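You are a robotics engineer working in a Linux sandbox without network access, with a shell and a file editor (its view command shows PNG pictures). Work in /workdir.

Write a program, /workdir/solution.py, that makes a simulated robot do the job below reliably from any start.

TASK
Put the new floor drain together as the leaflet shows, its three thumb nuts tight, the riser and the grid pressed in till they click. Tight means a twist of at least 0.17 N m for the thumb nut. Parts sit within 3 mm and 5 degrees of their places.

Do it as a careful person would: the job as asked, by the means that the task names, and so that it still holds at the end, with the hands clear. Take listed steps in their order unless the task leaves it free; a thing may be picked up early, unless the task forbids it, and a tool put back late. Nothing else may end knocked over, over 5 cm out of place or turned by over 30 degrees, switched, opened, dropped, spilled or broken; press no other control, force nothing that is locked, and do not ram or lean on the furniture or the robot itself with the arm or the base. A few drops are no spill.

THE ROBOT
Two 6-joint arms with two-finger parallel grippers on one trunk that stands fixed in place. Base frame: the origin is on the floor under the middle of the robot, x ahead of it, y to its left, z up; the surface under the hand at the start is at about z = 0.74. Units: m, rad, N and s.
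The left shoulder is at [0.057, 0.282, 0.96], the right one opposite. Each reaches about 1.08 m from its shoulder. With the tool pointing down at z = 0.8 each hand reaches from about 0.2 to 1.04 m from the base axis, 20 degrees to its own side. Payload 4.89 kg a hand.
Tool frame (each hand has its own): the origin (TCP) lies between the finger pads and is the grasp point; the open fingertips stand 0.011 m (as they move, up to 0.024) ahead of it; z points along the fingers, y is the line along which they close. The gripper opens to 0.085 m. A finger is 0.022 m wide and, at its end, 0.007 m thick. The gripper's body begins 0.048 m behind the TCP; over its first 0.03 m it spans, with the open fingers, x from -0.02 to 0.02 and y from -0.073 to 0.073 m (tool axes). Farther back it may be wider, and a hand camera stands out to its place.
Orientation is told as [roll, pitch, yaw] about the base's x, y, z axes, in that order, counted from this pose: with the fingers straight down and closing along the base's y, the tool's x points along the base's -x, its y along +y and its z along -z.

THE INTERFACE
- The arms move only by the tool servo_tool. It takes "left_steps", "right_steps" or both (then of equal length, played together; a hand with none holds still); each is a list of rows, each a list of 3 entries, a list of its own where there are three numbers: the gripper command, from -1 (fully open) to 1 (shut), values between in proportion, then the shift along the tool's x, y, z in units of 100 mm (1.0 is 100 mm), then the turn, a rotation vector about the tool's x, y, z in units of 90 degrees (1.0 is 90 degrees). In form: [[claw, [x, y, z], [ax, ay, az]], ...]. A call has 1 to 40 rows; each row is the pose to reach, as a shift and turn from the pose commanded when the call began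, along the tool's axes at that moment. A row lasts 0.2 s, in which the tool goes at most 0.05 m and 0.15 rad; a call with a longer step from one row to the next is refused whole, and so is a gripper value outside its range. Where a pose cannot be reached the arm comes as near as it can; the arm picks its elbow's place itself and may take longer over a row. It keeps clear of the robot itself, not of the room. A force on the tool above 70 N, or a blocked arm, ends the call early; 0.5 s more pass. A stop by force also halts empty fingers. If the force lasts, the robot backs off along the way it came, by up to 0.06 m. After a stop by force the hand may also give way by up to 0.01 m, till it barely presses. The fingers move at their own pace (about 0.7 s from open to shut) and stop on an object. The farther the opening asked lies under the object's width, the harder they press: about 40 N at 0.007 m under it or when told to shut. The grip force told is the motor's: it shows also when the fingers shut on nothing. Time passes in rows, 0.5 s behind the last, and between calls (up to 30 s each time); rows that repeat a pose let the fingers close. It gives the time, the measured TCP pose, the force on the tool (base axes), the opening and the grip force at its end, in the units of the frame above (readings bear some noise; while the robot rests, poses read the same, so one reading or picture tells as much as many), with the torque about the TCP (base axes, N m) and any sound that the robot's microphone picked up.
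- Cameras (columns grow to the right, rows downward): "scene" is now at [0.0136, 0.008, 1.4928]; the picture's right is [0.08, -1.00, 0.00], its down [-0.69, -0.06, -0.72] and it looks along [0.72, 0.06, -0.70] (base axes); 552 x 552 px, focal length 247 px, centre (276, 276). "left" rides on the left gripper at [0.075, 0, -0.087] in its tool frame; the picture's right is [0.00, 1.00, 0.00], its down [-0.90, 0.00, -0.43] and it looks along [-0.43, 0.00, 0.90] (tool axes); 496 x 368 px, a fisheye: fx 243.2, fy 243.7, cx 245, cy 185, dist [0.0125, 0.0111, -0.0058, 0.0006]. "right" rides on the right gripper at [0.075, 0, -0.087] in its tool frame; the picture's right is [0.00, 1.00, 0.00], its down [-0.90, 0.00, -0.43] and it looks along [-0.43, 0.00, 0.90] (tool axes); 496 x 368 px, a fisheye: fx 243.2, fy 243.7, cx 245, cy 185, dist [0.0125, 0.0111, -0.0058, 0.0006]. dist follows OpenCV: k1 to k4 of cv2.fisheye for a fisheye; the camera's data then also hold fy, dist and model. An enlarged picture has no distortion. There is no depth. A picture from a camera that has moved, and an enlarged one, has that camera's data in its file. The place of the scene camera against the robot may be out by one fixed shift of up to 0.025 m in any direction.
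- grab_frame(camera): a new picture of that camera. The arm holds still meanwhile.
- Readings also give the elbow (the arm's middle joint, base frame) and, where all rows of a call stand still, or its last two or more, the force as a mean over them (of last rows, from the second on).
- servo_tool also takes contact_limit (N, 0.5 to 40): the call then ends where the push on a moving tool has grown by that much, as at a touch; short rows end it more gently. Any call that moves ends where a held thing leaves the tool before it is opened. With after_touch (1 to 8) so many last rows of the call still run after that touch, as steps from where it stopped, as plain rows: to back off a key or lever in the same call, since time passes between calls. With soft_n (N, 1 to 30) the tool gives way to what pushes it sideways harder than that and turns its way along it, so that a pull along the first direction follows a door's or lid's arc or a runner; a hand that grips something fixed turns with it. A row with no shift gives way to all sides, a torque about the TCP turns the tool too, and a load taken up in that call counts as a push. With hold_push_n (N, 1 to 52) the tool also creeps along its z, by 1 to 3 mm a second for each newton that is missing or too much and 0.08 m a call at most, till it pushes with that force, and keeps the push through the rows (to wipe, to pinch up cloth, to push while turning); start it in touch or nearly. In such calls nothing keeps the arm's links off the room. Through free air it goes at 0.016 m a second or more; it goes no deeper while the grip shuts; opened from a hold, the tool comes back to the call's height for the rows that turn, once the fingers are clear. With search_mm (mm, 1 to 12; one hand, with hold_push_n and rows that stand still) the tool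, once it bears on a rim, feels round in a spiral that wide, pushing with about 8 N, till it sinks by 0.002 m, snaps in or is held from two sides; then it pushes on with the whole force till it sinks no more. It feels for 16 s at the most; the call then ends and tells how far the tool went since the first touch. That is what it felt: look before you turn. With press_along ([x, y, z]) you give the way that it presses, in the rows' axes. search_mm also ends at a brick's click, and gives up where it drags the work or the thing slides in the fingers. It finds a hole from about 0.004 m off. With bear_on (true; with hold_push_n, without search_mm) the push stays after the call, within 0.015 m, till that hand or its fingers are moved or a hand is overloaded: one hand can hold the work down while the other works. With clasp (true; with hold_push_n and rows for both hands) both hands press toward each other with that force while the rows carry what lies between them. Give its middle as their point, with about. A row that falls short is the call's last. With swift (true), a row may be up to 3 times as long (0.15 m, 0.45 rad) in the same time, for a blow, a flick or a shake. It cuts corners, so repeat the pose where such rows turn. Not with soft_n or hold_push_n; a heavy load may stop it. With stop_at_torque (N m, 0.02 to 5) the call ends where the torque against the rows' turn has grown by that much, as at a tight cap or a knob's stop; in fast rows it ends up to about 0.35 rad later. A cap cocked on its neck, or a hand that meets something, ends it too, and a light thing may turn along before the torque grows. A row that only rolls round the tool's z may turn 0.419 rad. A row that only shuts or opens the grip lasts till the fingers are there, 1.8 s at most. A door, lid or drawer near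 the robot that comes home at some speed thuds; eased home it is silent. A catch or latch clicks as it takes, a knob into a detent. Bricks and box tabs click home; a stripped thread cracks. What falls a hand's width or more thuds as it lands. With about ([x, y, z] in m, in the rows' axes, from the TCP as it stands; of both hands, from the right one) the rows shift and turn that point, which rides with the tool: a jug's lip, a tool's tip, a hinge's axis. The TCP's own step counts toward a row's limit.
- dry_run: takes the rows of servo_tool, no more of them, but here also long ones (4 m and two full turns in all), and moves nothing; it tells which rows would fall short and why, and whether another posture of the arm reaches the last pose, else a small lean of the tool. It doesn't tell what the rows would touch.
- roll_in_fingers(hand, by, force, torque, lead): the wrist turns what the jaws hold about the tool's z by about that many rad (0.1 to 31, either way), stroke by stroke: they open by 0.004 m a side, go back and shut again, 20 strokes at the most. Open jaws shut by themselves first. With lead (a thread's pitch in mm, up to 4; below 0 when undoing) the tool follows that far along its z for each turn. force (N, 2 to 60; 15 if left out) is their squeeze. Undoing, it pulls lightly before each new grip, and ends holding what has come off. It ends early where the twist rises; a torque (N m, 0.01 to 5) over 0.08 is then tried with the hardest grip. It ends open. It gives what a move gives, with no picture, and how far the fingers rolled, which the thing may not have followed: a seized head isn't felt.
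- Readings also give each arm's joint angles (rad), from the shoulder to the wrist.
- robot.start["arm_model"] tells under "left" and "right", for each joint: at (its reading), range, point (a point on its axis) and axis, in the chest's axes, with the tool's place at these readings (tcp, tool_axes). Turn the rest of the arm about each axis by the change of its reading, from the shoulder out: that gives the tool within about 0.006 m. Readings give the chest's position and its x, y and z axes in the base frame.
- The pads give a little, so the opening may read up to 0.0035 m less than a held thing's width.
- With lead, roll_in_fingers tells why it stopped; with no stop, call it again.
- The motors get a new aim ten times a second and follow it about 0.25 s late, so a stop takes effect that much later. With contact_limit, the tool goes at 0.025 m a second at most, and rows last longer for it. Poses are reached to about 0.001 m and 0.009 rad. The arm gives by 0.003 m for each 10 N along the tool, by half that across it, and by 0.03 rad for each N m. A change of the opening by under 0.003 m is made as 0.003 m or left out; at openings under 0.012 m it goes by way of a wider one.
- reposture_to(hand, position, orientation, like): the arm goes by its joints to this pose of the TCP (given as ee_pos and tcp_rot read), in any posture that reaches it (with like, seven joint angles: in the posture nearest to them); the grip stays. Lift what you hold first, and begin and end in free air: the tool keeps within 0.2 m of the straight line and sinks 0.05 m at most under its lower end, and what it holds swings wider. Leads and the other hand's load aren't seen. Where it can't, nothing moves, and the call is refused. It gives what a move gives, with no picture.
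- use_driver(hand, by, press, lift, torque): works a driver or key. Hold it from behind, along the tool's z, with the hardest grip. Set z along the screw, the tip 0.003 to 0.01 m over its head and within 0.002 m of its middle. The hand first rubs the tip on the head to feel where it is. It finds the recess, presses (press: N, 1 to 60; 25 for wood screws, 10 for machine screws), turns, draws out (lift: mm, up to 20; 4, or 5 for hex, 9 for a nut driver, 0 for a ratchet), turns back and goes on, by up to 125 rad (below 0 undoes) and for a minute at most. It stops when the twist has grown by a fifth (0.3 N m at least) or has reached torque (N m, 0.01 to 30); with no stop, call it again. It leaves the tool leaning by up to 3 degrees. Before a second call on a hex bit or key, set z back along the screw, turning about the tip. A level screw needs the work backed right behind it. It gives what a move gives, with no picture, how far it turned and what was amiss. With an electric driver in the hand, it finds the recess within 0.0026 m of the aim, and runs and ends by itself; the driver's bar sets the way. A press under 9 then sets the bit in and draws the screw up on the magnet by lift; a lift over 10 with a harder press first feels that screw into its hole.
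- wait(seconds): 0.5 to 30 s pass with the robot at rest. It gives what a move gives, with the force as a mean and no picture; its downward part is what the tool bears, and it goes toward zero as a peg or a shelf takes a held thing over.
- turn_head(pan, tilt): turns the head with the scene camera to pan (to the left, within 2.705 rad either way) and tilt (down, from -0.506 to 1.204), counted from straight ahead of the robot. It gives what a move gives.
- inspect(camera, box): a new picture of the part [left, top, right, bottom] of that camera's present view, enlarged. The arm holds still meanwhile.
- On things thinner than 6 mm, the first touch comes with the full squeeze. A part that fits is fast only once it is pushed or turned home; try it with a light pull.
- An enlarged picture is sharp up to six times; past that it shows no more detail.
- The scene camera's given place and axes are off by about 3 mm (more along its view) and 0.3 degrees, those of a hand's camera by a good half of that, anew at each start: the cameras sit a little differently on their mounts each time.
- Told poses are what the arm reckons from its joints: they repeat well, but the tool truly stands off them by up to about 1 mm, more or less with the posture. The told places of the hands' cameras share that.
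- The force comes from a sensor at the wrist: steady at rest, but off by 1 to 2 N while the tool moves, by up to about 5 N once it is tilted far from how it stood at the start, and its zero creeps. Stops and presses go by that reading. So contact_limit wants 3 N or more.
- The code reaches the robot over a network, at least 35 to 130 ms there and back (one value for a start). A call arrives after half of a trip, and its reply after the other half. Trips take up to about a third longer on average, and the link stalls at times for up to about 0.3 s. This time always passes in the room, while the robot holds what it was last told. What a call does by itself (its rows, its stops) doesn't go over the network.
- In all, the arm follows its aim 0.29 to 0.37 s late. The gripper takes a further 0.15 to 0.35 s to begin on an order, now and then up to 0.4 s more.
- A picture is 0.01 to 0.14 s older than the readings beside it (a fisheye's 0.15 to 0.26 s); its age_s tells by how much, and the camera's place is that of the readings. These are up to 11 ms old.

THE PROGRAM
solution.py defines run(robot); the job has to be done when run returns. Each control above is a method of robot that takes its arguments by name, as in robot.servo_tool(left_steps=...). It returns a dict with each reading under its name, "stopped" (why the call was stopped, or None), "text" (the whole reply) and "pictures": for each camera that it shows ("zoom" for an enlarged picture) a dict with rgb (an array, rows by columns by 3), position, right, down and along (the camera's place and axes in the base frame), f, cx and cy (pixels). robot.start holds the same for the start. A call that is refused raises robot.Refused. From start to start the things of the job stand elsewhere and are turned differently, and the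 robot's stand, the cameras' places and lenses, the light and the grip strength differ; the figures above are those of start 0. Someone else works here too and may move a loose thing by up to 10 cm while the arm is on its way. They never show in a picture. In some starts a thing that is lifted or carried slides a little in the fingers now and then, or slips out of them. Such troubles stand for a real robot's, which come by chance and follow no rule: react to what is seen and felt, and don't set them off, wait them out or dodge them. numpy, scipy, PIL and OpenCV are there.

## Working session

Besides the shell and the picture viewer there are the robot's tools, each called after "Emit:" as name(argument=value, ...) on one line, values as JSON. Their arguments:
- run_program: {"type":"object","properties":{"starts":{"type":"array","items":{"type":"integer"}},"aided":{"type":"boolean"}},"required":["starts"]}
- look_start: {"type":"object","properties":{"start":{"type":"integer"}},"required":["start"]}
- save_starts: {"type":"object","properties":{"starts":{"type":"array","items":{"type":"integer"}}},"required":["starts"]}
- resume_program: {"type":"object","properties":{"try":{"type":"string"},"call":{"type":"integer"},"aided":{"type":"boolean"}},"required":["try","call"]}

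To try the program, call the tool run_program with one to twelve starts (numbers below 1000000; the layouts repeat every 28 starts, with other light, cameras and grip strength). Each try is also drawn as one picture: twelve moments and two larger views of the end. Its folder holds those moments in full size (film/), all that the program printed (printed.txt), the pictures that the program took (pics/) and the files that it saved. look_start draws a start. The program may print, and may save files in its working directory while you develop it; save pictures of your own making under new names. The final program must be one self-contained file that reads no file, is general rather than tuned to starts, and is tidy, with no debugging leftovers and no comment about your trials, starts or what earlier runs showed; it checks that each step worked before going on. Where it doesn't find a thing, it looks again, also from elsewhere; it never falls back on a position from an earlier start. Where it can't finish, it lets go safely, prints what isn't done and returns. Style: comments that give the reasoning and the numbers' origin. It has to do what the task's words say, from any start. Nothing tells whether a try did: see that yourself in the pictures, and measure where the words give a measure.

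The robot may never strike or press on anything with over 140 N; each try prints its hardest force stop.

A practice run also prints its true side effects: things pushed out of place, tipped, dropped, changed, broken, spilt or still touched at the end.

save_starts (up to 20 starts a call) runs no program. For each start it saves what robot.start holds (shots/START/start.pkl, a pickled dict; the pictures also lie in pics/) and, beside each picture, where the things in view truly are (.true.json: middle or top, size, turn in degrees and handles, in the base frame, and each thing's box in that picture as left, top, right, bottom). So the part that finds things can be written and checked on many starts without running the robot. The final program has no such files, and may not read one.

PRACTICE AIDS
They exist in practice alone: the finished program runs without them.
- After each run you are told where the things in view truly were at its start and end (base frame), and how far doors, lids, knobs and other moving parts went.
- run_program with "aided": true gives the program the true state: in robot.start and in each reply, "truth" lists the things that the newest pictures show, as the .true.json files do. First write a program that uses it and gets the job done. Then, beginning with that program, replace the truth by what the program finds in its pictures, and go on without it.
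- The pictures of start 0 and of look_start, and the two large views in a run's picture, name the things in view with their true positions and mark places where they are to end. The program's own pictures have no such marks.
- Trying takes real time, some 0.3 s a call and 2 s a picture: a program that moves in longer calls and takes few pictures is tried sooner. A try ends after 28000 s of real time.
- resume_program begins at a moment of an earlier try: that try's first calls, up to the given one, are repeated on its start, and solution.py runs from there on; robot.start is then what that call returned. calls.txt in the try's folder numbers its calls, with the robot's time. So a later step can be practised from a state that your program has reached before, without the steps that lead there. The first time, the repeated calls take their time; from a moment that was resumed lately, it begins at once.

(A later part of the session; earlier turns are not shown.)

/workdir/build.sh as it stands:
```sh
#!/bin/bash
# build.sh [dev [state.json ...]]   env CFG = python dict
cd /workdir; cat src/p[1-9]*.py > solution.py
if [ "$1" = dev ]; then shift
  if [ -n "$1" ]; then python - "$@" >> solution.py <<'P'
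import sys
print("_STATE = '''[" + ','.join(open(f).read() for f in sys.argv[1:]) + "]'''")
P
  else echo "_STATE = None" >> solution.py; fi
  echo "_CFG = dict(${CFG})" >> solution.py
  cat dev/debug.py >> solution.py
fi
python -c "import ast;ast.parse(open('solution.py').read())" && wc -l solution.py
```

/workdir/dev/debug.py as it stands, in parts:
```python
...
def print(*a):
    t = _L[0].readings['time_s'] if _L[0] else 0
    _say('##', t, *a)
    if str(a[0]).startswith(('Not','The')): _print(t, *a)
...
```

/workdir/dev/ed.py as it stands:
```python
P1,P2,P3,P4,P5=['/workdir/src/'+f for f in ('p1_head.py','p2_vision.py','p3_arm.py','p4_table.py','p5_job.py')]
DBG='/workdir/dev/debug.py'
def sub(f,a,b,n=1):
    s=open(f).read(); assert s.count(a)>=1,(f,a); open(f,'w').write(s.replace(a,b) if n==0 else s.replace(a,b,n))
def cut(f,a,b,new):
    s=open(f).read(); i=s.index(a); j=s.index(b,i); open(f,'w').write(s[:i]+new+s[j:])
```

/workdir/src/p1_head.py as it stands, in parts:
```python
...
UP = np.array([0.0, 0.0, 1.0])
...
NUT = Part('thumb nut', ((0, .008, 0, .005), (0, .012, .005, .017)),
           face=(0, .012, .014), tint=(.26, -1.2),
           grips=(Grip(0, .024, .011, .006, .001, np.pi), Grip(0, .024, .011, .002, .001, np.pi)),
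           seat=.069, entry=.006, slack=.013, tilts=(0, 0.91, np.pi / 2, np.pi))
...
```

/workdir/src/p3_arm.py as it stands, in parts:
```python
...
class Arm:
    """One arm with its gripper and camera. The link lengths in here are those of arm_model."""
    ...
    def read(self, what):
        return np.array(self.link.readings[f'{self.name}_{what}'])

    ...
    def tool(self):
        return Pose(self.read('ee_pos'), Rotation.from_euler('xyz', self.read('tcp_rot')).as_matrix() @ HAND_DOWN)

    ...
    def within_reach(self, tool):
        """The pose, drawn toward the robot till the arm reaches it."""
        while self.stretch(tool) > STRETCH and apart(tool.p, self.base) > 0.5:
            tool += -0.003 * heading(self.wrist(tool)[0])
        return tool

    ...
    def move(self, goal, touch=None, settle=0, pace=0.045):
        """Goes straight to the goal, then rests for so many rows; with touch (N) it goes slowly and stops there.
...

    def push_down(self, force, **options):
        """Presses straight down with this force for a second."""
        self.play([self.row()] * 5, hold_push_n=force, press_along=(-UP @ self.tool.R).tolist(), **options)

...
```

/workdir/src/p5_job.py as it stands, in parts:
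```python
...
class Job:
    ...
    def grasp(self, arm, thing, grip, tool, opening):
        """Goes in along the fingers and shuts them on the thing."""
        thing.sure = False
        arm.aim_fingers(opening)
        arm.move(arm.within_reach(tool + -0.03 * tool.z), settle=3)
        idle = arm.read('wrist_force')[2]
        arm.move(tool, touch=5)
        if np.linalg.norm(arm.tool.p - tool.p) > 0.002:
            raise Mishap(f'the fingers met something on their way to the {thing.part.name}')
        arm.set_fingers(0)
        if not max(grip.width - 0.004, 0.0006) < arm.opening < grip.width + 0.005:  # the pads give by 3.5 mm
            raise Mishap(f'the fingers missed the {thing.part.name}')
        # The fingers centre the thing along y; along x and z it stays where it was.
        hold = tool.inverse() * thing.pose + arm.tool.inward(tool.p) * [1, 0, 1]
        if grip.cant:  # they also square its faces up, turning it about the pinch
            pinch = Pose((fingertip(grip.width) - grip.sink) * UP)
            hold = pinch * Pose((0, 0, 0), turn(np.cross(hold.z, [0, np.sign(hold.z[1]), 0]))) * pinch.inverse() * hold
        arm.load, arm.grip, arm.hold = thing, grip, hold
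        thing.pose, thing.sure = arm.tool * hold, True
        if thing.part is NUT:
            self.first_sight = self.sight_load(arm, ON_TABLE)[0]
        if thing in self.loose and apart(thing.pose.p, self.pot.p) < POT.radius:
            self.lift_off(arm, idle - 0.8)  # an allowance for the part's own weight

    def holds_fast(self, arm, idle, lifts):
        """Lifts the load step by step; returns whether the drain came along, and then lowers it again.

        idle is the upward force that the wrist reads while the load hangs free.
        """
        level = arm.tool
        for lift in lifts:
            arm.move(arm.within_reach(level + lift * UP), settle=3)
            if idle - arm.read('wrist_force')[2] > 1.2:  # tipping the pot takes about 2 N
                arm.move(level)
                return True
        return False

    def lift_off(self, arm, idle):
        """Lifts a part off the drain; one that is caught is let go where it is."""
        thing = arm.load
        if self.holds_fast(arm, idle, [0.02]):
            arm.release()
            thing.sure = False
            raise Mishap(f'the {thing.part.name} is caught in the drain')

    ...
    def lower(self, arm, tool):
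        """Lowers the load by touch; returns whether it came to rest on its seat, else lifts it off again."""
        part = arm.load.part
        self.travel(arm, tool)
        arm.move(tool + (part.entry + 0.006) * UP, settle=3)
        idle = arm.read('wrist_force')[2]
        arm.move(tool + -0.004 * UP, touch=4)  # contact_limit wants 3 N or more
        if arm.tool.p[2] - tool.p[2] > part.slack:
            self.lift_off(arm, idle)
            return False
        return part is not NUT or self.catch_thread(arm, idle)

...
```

```bash
cd /workdir && sed -n 60,180p dev/debug.py
```

```text
def _keepwhite(self, picture, white, *a): _vinit(self, picture, white, *a); self.white = white
View.__init__ = _keepwhite
_discern = discern
def discern(views, part, pose, *a):
    t0 = _tm.process_time(); out, q = _discern(views, part, pose, *a)
    print(f"discern {_n[0]} {part.name} q={q:.2f} mid={np.round(part.middle(out),4).tolist()} tilt={np.degrees(out.tilt):.1f} {_truth(part, out, 900)} cpu={_tm.process_time()-t0:.1f}")
    _pk.dump(dict(views=_pack(views), part=part.name, pose=(pose.p, pose.R), truth=_L[0].readings.get('truth')), open(f'loc_{_n[0]:03d}.pkl', 'wb'))
    cv2.imwrite(f'loc_{_n[0]:03d}.jpg', np.hstack([cv2.resize(_draw(v, part, out, f"{_n[0]} {part.name} {q:.2f}"), (400, 400)) for v in views]))
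    return out, q
_search = search
def search(views, part, box):
    out = _search(views, part, box)
    if apart(*box) > 0.3:
        print(f"search {_n[0]} {part.name}", out and (np.round(part.middle(out[0]), 3).tolist(), _truth(part, out[0], 900)))
        _pk.dump(dict(views=_pack(views), part=part.name, truth=_L[0].readings.get('truth')), open(f'srch_{_n[0]:03d}.pkl', 'wb'))
    return out
_bars = View.align_bars
def _logbars(self, pose):
    out = _bars(self, pose); print(f"bars {np.degrees(out.yaw) % 90:.1f}", _truth(GRID, out)); return out
View.align_bars = _logbars
_pins = View.align_pins
def _logpins(self, pose, *a):
    out, k = _pins(self, pose, *a); _say(f"   pins yaw={np.degrees(out.yaw):.1f} turned={np.degrees(wrap(out.yaw-pose.yaw)):.1f} k={k:.2f}"); return out, k
View.align_pins = _logpins
def _trace(name):
    f = getattr(Job, name)
    def _w(self, *a, **k):
        if name in ('fit_part', 'start_nut', 'tighten', 'free_hands', 'press_riser', 'fit_grid'): _save(self)
        if name == 'survey' and _skip: return _skip.pop()
        if name != 'plan_grip': print('>>', _n[0], name, *[getattr(x, 'name', getattr(getattr(x, 'part', None), 'name', x)) for x in a if not isinstance(x, (list, Pose))])
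        r = f(self, *a, **k)
        if name == 'survey': _say('pot', self.pot and np.round(self.pot.p, 3).tolist(), [(t.part.name, np.round(t.pose.p, 3).tolist()) for t in self.loose], self.leaflet and np.round(self.leaflet.p, 2).tolist())
        if name == 'find_outlet': print(f'outlet {np.degrees(self.pot.yaw):.0f}', _truth(POT, self.pot).split('yaw')[-1])
        if name == 'calibrate': print('offsets', [a.offset * 1e3 for a in self.arms], np.degrees(self.pot.yaw))
        if name == 'plan_grip': _say('   plan', r[0].name, a[0].part.grips.index(r[1]), f"slant {r[2].slant:.2f} lean {(r[2].inverse() * a[0].pose).slant:.2f} twist {r[0].twist(r[2]):.2f}")
        return r
    setattr(Job, name, _w)
for _name in 'survey calibrate find_outlet fit_part start_nut tighten set_down pick free_hands press_riser fit_grid plan_grip make_room'.split(): _trace(_name)
_skip = []
_PARTS = {p.name: p for p in (POT, REST, *ORDER)}
def _enc(o):
    if isinstance(o, Pose): return {'P': [o.p.tolist(), o.R.tolist()]}
    if isinstance(o, Part): return {'part': o.name}
    if isinstance(o, Thing): return {'T': [o.part, o.pose, o.sure, o.misses]}
    if isinstance(o, np.ndarray): return {'A': o.tolist(), 'd': str(o.dtype)}
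    if isinstance(o, np.generic): return o.item()
def _dec(d):
    if 'P' in d: return Pose(d['P'][0], np.array(d['P'][1]))
    if 'part' in d: return _PARTS[d['part']]
    if 'T' in d: return Thing(*d['T'])
    if 'A' in d: return np.array(d['A'], d['d'])
    return d
def _save(job):
    if any(a.load for a in job.arms): return
    st = {k: v for k, v in vars(job).items() if k not in ('link', 'arms', 'leader')}
    st['arms'] = [{k: getattr(a, k) for k in ('claw', 'offset', 'white')} for a in job.arms]
    st['time'] = job.link.readings['time_s']; st['n'] = _n[0]; st['leader'] = job.arms.index(job.leader); st['clicks'] = job.link.clicks
    _js.dump(st, open(f'state_{_n[0]:03d}.json', 'w'), default=_enc)
_init = Job.__init__
def _resumed(self, robot):
    _t0 = robot.start['time_s']
    if _STATE:
        robot.start['pictures'] = {h: robot.grab_frame(camera=h)['pictures'][h] for h in ('left', 'right')}
        robot.start.update({k: v for k, v in robot.wait(seconds=0.5).items() if k != 'pictures'})
    _init(self, robot)
    _rng[0] = np.random.default_rng(_CFG.get('seed'))
    if _STATE:
        st = min(_js.loads(_STATE, object_hook=_dec), key=lambda s: abs(s.get('time', 0) - _t0)); st.pop('time', 0)
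        for a, d in zip(self.arms, st.pop('arms')): vars(a).update(d)
        _n[0] = st.pop('n') + 3; self.link.clicks = st.pop('clicks')
        st['leader'] = self.arms[st.get('leader', 0)]; vars(self).update(st)
        if self.wary: self.free_hands()
        else: _skip.append(None)
Job.__init__ = _resumed
# rehearsed drops: the fingers open once per part, low over the table or near the drain
_rng = [None]; _dropped = []
_carry = Job.carry
def _dropcarry(self, arm, goal, settle=0):
    part = arm.load.part; rng = _rng[0]
    if _CFG.get('lose') and part is NUT and self.fitted.count(NUT) == _CFG['lose']:
        arm.move(arm.tool + 0.12 * UP); arm.move(Pose([0.42, arm.side * 0.3, 0.9], arm.tool.R)); print('REHEARSED LOSS')
        arm.set_fingers(arm.grip.width + 0.01); arm.set_fingers(0)
    if settle and part.name in _CFG.get('drop', '') and _dropped.count(part) < (3 if part is NUT else _CFG.get('times', 1)) and (_CFG.get('again') or _dropped[-1:] != [arm.load]):
        _dropped.extend([part, arm.load])
        if rng.random() < _CFG.get('low', 0.3):
            arm.move(arm.tool + 0.02 * UP); where = 'low'
        else:
            _carry(self, arm, goal, settle)
            seat = self.plan_fit(arm, self._stud); share = rng.uniform(-0.6, 1)
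            top = self.above(arm, seat); way = top.p - arm.tool.p; way[2] = 0
            if np.linalg.norm(way) < 0.02: way = 0.04 * unit((top * arm.hold).p * [1, 1, 0] - self.pot.p * [1, 1, 0] + 1e-6) * -1
            arm.move(arm.within_reach(top + (share - 1) * way)); where = f'near {apart(arm.load.pose.p, self.pot.p):.3f}'
        print('REHEARSED DROP', part.name, where)
        arm.set_fingers(arm.grip.width + 0.005); arm.move(self.above(arm, arm.tool + 0.03 * UP)); arm.load and None
        arm.set_fingers(0)
    return _carry(self, arm, goal, settle)
Job.carry = _dropcarry
_lineup = Job.line_up
def _lu(self, arm, stud): self._stud = stud; return _lineup(self, arm, stud)
Job.line_up = _lu
_todo = Job.to_do
def _until(self):
    steps = _todo(self)
    if _CFG.get('until') and not any(_CFG['until'] in name for name, _ in steps): return []
    return steps
Job.to_do = _until
_run = run
def run(robot):
    try: _run(robot)
    except Exception:
        _say(_tb.format_exc()); _print(_tb.format_exc()[-200:])
_settle = Job.settle_ring
def _nosettle(self, thing):
    if _CFG.get('nosettle') and not getattr(self, '_skipped', 0): self._skipped = 1; return
    return _settle(self, thing)
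Job.settle_ring = _nosettle
_seated = Job.is_seated
def _notseated(self, thing):
    if _CFG.get('nosettle') and not getattr(self, '_skipped2', 0): self._skipped2 = 1; return False
    return _seated(self, thing)
Job.is_seated = _notseated
```

```bash
cd /workdir && cat >> dev/debug.py <<'E'
_catch = Job.catch_thread
def _high(self, arm, idle):
    done = self.__dict__.setdefault('_highs', [])
    if _CFG.get('high') and self.fitted.count(NUT) not in done:
        done.append(self.fitted.count(NUT)); print('REHEARSED HIGH STOP')
        self.lift_off(arm, idle); return False
    return _catch(self, arm, idle)
Job.catch_thread = _high
_fast = Job.holds_fast
def _logfast(self, arm, idle, lifts):
    r = _fast(self, arm, idle, lifts); print('pull', lifts, r, f"{idle - arm.read('wrist_force')[2]:.2f}"); return r
Job.holds_fast = _logfast
E
CFG="high=1, until='start a thumb'" ./build.sh dev
```

```text
2061 solution.py
```

Emit:
run_program(starts=[24,3,11], aided=true)

```text
start 24: the program ran to its end; ended at 503 s after 312 calls; force stops 0; side effects: none; picture: runs/060_start24/film.png
truly, at the start (base frame, m): drain pot middle [0.843, 0.099, 0.777], turned 90.0 degrees; trap cup middle [0.976, 0.162, 0.762], turned -94.0 degrees; flange seal middle [0.863, -0.123, 0.754], turned -64.0 degrees; clamp ring middle [0.705, 0.358, 0.756], turned -121.0 degrees; hair sieve middle [1.016, 0.323, 0.754], turned 84.0 degrees; thumb nut middle [0.719, 0.067, 0.748], turned 47.0 degrees; thumb nut middle [0.614, 0.007, 0.748], turned 150.0 degrees; thumb nut middle [0.709, -0.008, 0.748], turned -72.0 degrees; drain riser middle [0.673, -0.201, 0.782], turned 40.0 degrees; drain grid middle [0.831, -0.311, 0.748], turned -140.0 degrees; ring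 rest middle [0.705, 0.358, 0.746], turned -121.0 degrees; seal rest middle [0.863, -0.123, 0.746], turned -64.0 degrees
truly, at the end (base frame, m): drain pot middle [0.724, 0.168, 0.777], turned 83.0 degrees; trap cup middle [0.735, 0.167, 0.766], turned -170.0 degrees; flange seal middle [0.736, 0.166, 0.798], turned -47.0 degrees; clamp ring middle [0.735, 0.167, 0.805], turned -158.0 degrees; hair sieve middle [1.016, 0.323, 0.754], turned 84.0 degrees; thumb nut middle [0.697, 0.116, 0.821], turned 35.0 degrees; thumb nut middle [0.71, 0.226, 0.821], turned 122.0 degrees; thumb nut middle [0.799, 0.159, 0.821], turned -137.0 degrees; drain riser middle [0.673, -0.201, 0.782], turned 40.0 degrees; drain grid middle [0.831, -0.311, 0.748], turned -140.0 degrees; ring rest middle [0.705, 0.358, 0.746], turned -121.0 degrees
503.1 The drain is put together.

start 3: the program ran to its end; ended at 873 s after 493 calls; force stops 0; side effects: none; picture: runs/060_start3/film.png
truly, at the start (base frame, m): drain pot middle [0.817, -0.049, 0.777], turned -84.0 degrees; trap cup middle [0.665, -0.041, 0.762], turned -137.0 degrees; flange seal middle [0.848, -0.21, 0.754], turned -90.0 degrees; clamp ring middle [0.736, 0.313, 0.756], turned -73.0 degrees; hair sieve middle [0.863, 0.103, 0.754], turned -1.0 degrees; thumb nut middle [0.638, 0.092, 0.748], turned 70.0 degrees; thumb nut middle [0.875, 0.222, 0.748], turned -177.0 degrees; thumb nut middle [0.689, -0.158, 0.748], turned 54.0 degrees; drain riser middle [0.692, -0.262, 0.782], turned -30.0 degrees; drain grid middle [0.857, -0.46, 0.748], turned 173.0 degrees; ring rest middle [0.736, 0.313, 0.746], turned -73.0 degrees; seal rest middle [0.848, -0.21, 0.746], turned -90.0 degrees
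truly, at the end (base frame, m): drain pot middle [0.8, -0.021, 0.777], turned -67.0 degrees; trap cup middle [0.789, -0.025, 0.766], turned -128.0 degrees; clamp ring middle [0.789, -0.025, 0.805], turned -66.0 degrees; hair sieve middle [0.863, 0.103, 0.754], turned -1.0 degrees; thumb nut middle [0.841, -0.064, 0.821], turned -158.0 degrees; thumb nut middle [0.797, 0.038, 0.821], turned 141.0 degrees; thumb nut middle [0.731, -0.051, 0.823], turned 108.0 degrees; drain riser middle [0.692, -0.262, 0.782], turned -30.0 degrees; drain grid middle [0.857, -0.46, 0.748], turned 173.0 degrees; ring rest middle [0.736, 0.313, 0.746], turned -73.0 degrees; seal rest middle [0.848, -0.21, 0.746], turned -90.0 degrees
873.2 The drain is put together.

start 11: the program ran to its end; ended at 430 s after 261 calls; force stops 0; side effects: none; picture: runs/060_start11/film.png
truly, at the start (base frame, m): drain pot middle [0.745, 0.033, 0.777], turned -92.0 degrees; trap cup middle [0.713, 0.156, 0.762], turned -92.0 degrees; flange seal middle [0.89, -0.156, 0.754], turned -128.0 degrees; clamp ring middle [0.764, 0.299, 0.756], turned -100.0 degrees; hair sieve middle [0.927, 0.122, 0.754], turned 60.0 degrees; thumb nut middle [0.608, -0.113, 0.748], turned -174.0 degrees; thumb nut middle [0.62, -0.019, 0.748], turned 90.0 degrees; thumb nut middle [0.717, -0.16, 0.748], turned -134.0 degrees; drain riser middle [0.691, -0.29, 0.782], turned 7.0 degrees; drain grid middle [0.856, -0.405, 0.748], turned 65.0 degrees; ring rest middle [0.764, 0.299, 0.746], turned -100.0 degrees
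truly, at the end (base frame, m): drain pot middle [0.763, 0.031, 0.777], turned -98.0 degrees; trap cup middle [0.752, 0.033, 0.766], turned -38.0 degrees; clamp ring middle [0.752, 0.032, 0.805], turned -98.0 degrees; hair sieve middle [0.927, 0.122, 0.754], turned 60.0 degrees; thumb nut middle [0.792, 0.082, 0.821], turned 159.0 degrees; thumb nut middle [0.689, 0.041, 0.823], turned 82.0 degrees; thumb nut middle [0.776, -0.027, 0.821], turned -143.0 degrees; drain riser middle [0.691, -0.29, 0.782], turned 7.0 degrees; drain grid middle [0.856, -0.405, 0.748], turned 65.0 degrees; ring rest middle [0.764, 0.299, 0.746], turned -100.0 degrees
430.4 The drain is put together.
```

```bash
cd /workdir && for s in 24 3 11; do echo "== $s"; grep -h "^##" runs/060_start$s/log.txt | grep -i "pull\|REHEARSED\|afresh\|start_nut\|set_down\|discern.*nut" | cut -c1-130 | sed 's/^## //'; done
```

```text
== 24
90.0 >> 45 set_down left
239.2 >> 136 start_nut
262.5 REHEARSED HIGH STOP
264.0 pull [0.02] False 0.40
264.0 >> 155 set_down left
309.0 pull [0.004, 0.007, 0.02] True -0.20
326.7 >> 194 start_nut
350.1 REHEARSED HIGH STOP
351.6 pull [0.02] False 0.30
351.6 >> 213 set_down left
398.0 pull [0.004, 0.007, 0.02] True -1.20
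413.5 >> 252 start_nut
437.5 REHEARSED HIGH STOP
439.0 pull [0.02] False 0.80
439.0 >> 272 set_down left
483.5 pull [0.004, 0.007, 0.02] True 0.60
== 3
190.8 >> 108 start_nut
214.8 REHEARSED HIGH STOP
217.3 pull [0.02] True -0.30
218.7 Looking afresh: the thumb nut is caught in the drain.
252.6 discern 147 thumb nut q=0.73 mid=[0.7423, -0.0556, 0.8215] tilt=0.0 err [ 0.3  0.4 -1.5] tilt 0 yaw 94.0 cpu=2.6
252.6 >> 147 start_nut
256.8 >> 149 start_nut
282.9 REHEARSED HIGH STOP
284.5 pull [0.02] False 0.70
284.5 >> 168 set_down left
319.9 Looking afresh: the pot has moved, and may have turned.
319.9 >> 194 set_down left
364.8 >> 220 start_nut
396.4 pull [0.004, 0.007, 0.02] True 2.60
412.4 >> 246 start_nut
425.6 Looking afresh: the fingers missed the thumb nut.
458.6 discern 271 thumb nut q=0.00 mid=[0.9323, 0.2952, 0.7516] tilt=52.1 err [4.3 4.2 3.6] tilt 0 yaw -179.0 cpu=1.9
458.6 Looking afresh: the thumb nut is not where it was last seen.
490.7 discern 288 thumb nut q=0.71 mid=[0.9281, 0.2905, 0.7485] tilt=0.0 err [ 0.1 -0.5  0.5] tilt 0 yaw -179.0 cpu=7.0
490.7 >> 288 start_nut
520.6 REHEARSED HIGH STOP
522.2 pull [0.02] False -0.40
522.2 >> 306 set_down left
558.2 Looking afresh: the pot has moved, and may have turned.
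558.2 >> 333 set_down left
602.9 >> 359 start_nut
618.5 Looking afresh: the thumb nut slipped out of the fingers.
619.1 Looking afresh: the right hand was stopped: stopped in row 1 (right hand): the held thing left the tool; the commanded po
652.3 discern 387 thumb nut q=0.86 mid=[0.7342, -0.1057, 0.7485] tilt=180.0 err [0.2 0.3 0.5] tilt 180 yaw 114.0 cpu=2.3
669.1 discern 394 thumb nut q=0.74 mid=[0.734, -0.1062, 0.7485] tilt=180.0 err [ 0.  -0.2  0.5] tilt 180 yaw 114.0 cpu=2.6
669.1 >> 394 start_nut
679.9 >> 399 set_down right
682.4 Looking afresh: the thumb nut slipped out of the fingers.
714.0 discern 419 thumb nut q=0.80 mid=[0.7544, -0.1653, 0.7485] tilt=180.0 err [ 0.4 -0.3  0.5] tilt 180 yaw 107.0 cpu=2.5
731.1 discern 426 thumb nut q=0.87 mid=[0.7543, -0.1647, 0.7485] tilt=180.0 err [0.3 0.3 0.5] tilt 180 yaw 107.0 cpu=2.3
731.1 >> 426 start_nut
745.6 >> 432 set_down right
777.2 discern 446 thumb nut q=0.64 mid=[0.7118, -0.1463, 0.752] tilt=90.0 err [0.8 0.7 0. ] tilt 90 yaw 60.0 cpu=7.0
793.3 >> 451 set_down right
819.6 discern 464 thumb nut q=0.76 mid=[0.7124, -0.1449, 0.7485] tilt=0.0 err [0.4 0.1 0.5] tilt 0 yaw 31.0 cpu=2.3
852.7 pull [0.004, 0.007, 0.02] True 2.50
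== 11
187.2 >> 107 start_nut
211.9 REHEARSED HIGH STOP
214.4 pull [0.02] True -0.80
215.7 Looking afresh: the thumb nut is caught in the drain.
248.7 discern 144 thumb nut q=0.79 mid=[0.6699, 0.0365, 0.8223] tilt=0.0 err [-0.1  0.5 -0.7] tilt 0 yaw 88.0 cpu=2.4
248.7 >> 144 start_nut
252.5 >> 146 start_nut
277.5 REHEARSED HIGH STOP
279.1 pull [0.02] False 1.10
279.1 >> 165 set_down right
322.0 pull [0.004, 0.007, 0.02] True 0.20
339.4 >> 202 start_nut
364.3 REHEARSED HIGH STOP
365.8 pull [0.02] False 0.20
365.8 >> 222 set_down right
410.9 pull [0.004, 0.007, 0.02] True 0.00
```

```bash
cd /workdir && python - <<'E'
exec(open('/workdir/dev/ed.py').read())
sub(P3, '''    def push_down(self, force, **options):''', '''    def weigh(self):
        """The downward force that the tool bears; it is read at rest, as it is off by 1 to 2 N in motion."""
        self.link('wait', seconds=0.5)
        return -self.read('wrist_force')[2]

    def push_down(self, force, **options):''')
sub(P5, '''        arm.move(arm.within_reach(tool + -0.03 * tool.z), settle=3)
        idle = arm.read('wrist_force')[2]
''', '''        arm.move(arm.within_reach(tool + -0.03 * tool.z), settle=2)
        idle = arm.weigh()
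''')
sub(P5, "self.lift_off(arm, idle - 0.8)", "self.lift_off(arm, idle + 0.8)")
sub(P5, "idle is the upward force that the wrist reads while the load hangs free.", "idle is what the hand weighs while the load hangs free.")
sub(P5, '''            arm.move(arm.within_reach(level + lift * UP), settle=3)
            if idle - arm.read('wrist_force')[2] > 1.2:''', '''            arm.move(arm.within_reach(level + lift * UP), settle=2)
            if arm.weigh() > idle + 1.2:''')
sub(P5, '''        arm.move(tool + (part.entry + 0.006) * UP, settle=3)
        idle = arm.read('wrist_force')[2]
''', '''        arm.move(tool + (part.entry + 0.006) * UP, settle=2)
        idle = arm.weigh()
''')
s=open('dev/debug.py').read()
s=s[:s.index('_fast = Job.holds_fast')]+'''_fast = Job.holds_fast
_weigh = Arm.weigh; _ws = []
def _logweigh(self):
    moving = -self.read('wrist_force')[2]; w = _weigh(self); _ws.append((round(float(moving), 2), round(float(w), 2))); return w
Arm.weigh = _logweigh
def _logfast(self, arm, idle, lifts):
    first = _ws[-1]; _ws.clear(); r = _fast(self, arm, idle, lifts); print('pull', r, first, _ws); return r
Job.holds_fast = _logfast
'''
open('dev/debug.py','w').write(s)
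E
grep -n "wrist_force" src/*.py; ls runs/060_start11/state_*; sed -n 105,109p runs/060_start11/calls.txt | cut -c1-100; CFG="high=1, until='start a thumb'" ./build.sh dev runs/060_start11/state_107.json
```

```text
src/p3_arm.py:190:        return -self.read('wrist_force')[2]
runs/060_start11/state_029.json
runs/060_start11/state_057.json
runs/060_start11/state_084.json
runs/060_start11/state_107.json
runs/060_start11/state_125.json
runs/060_start11/state_144.json
runs/060_start11/state_146.json
runs/060_start11/state_202.json
105 183.7 s inspect
106 187.2 s servo_tool
107 187.3 s inspect
108 193.1 s servo_tool
109 198.2 s servo_tool
2070 solution.py
```

Emit:
resume_program(try="060_start11", call=107, aided=true)

```text
start 11: the program ran to its end; ended at 439 s after 173 calls; force stops 0; side effects: none; picture: runs/061_start11/film.png
truly, at the start (base frame, m): drain pot middle [0.745, 0.033, 0.777], turned -92.0 degrees; trap cup middle [0.713, 0.156, 0.762], turned -92.0 degrees; flange seal middle [0.89, -0.156, 0.754], turned -128.0 degrees; clamp ring middle [0.764, 0.299, 0.756], turned -100.0 degrees; hair sieve middle [0.927, 0.122, 0.754], turned 60.0 degrees; thumb nut middle [0.608, -0.113, 0.748], turned -174.0 degrees; thumb nut middle [0.62, -0.019, 0.748], turned 90.0 degrees; thumb nut middle [0.717, -0.16, 0.748], turned -134.0 degrees; drain riser middle [0.691, -0.29, 0.782], turned 7.0 degrees; drain grid middle [0.856, -0.405, 0.748], turned 65.0 degrees; ring rest middle [0.764, 0.299, 0.746], turned -100.0 degrees
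truly, at the end (base frame, m): drain pot middle [0.767, 0.032, 0.777], turned -105.0 degrees; trap cup middle [0.756, 0.035, 0.766], turned -47.0 degrees; clamp ring middle [0.756, 0.035, 0.805], turned -106.0 degrees; hair sieve middle [0.927, 0.122, 0.754], turned 60.0 degrees; thumb nut middle [0.802, 0.08, 0.822], turned 13.0 degrees; thumb nut middle [0.695, 0.052, 0.823], turned 75.0 degrees; thumb nut middle [0.772, -0.027, 0.821], turned -143.0 degrees; drain riser middle [0.691, -0.29, 0.782], turned 7.0 degrees; drain grid middle [0.856, -0.405, 0.748], turned 65.0 degrees; ring rest middle [0.764, 0.299, 0.746], turned -100.0 degrees
439.4 The drain is put together.
```

```bash
cd /workdir && grep -h "^##" runs/061_start11/log.txt | grep -i "pull\|REHEARSED\|afresh" | cut -c1-150 | sed 's/^## //'
```

```text
213.3 REHEARSED HIGH STOP
216.7 pull True (0.3, 0.5) [(2.8, 2.8)]
218.0 Looking afresh: the thumb nut is caught in the drain.
281.8 REHEARSED HIGH STOP
284.2 pull False (0.3, 0.4) [(0.4, 0.7)]
329.0 pull True (0.2, -0.0) [(3.9, 3.8)]
373.6 REHEARSED HIGH STOP
376.0 pull False (0.1, 0.2) [(0.4, 0.4)]
424.6 pull True (0.1, 0.2) [(3.3, 3.2)]
```

```bash
cd /workdir && ./build.sh && awk 'length>120' solution.py; cp solution.py dev/final_062.py; rm -rf src_bak7; cp -r src src_bak7; python -m pyflakes solution.py 2>&1 | head; grep -n "open(\|truth\|_CFG" solution.py | head
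```

```text
1872 solution.py
python3.13: No module named pyflakes
```

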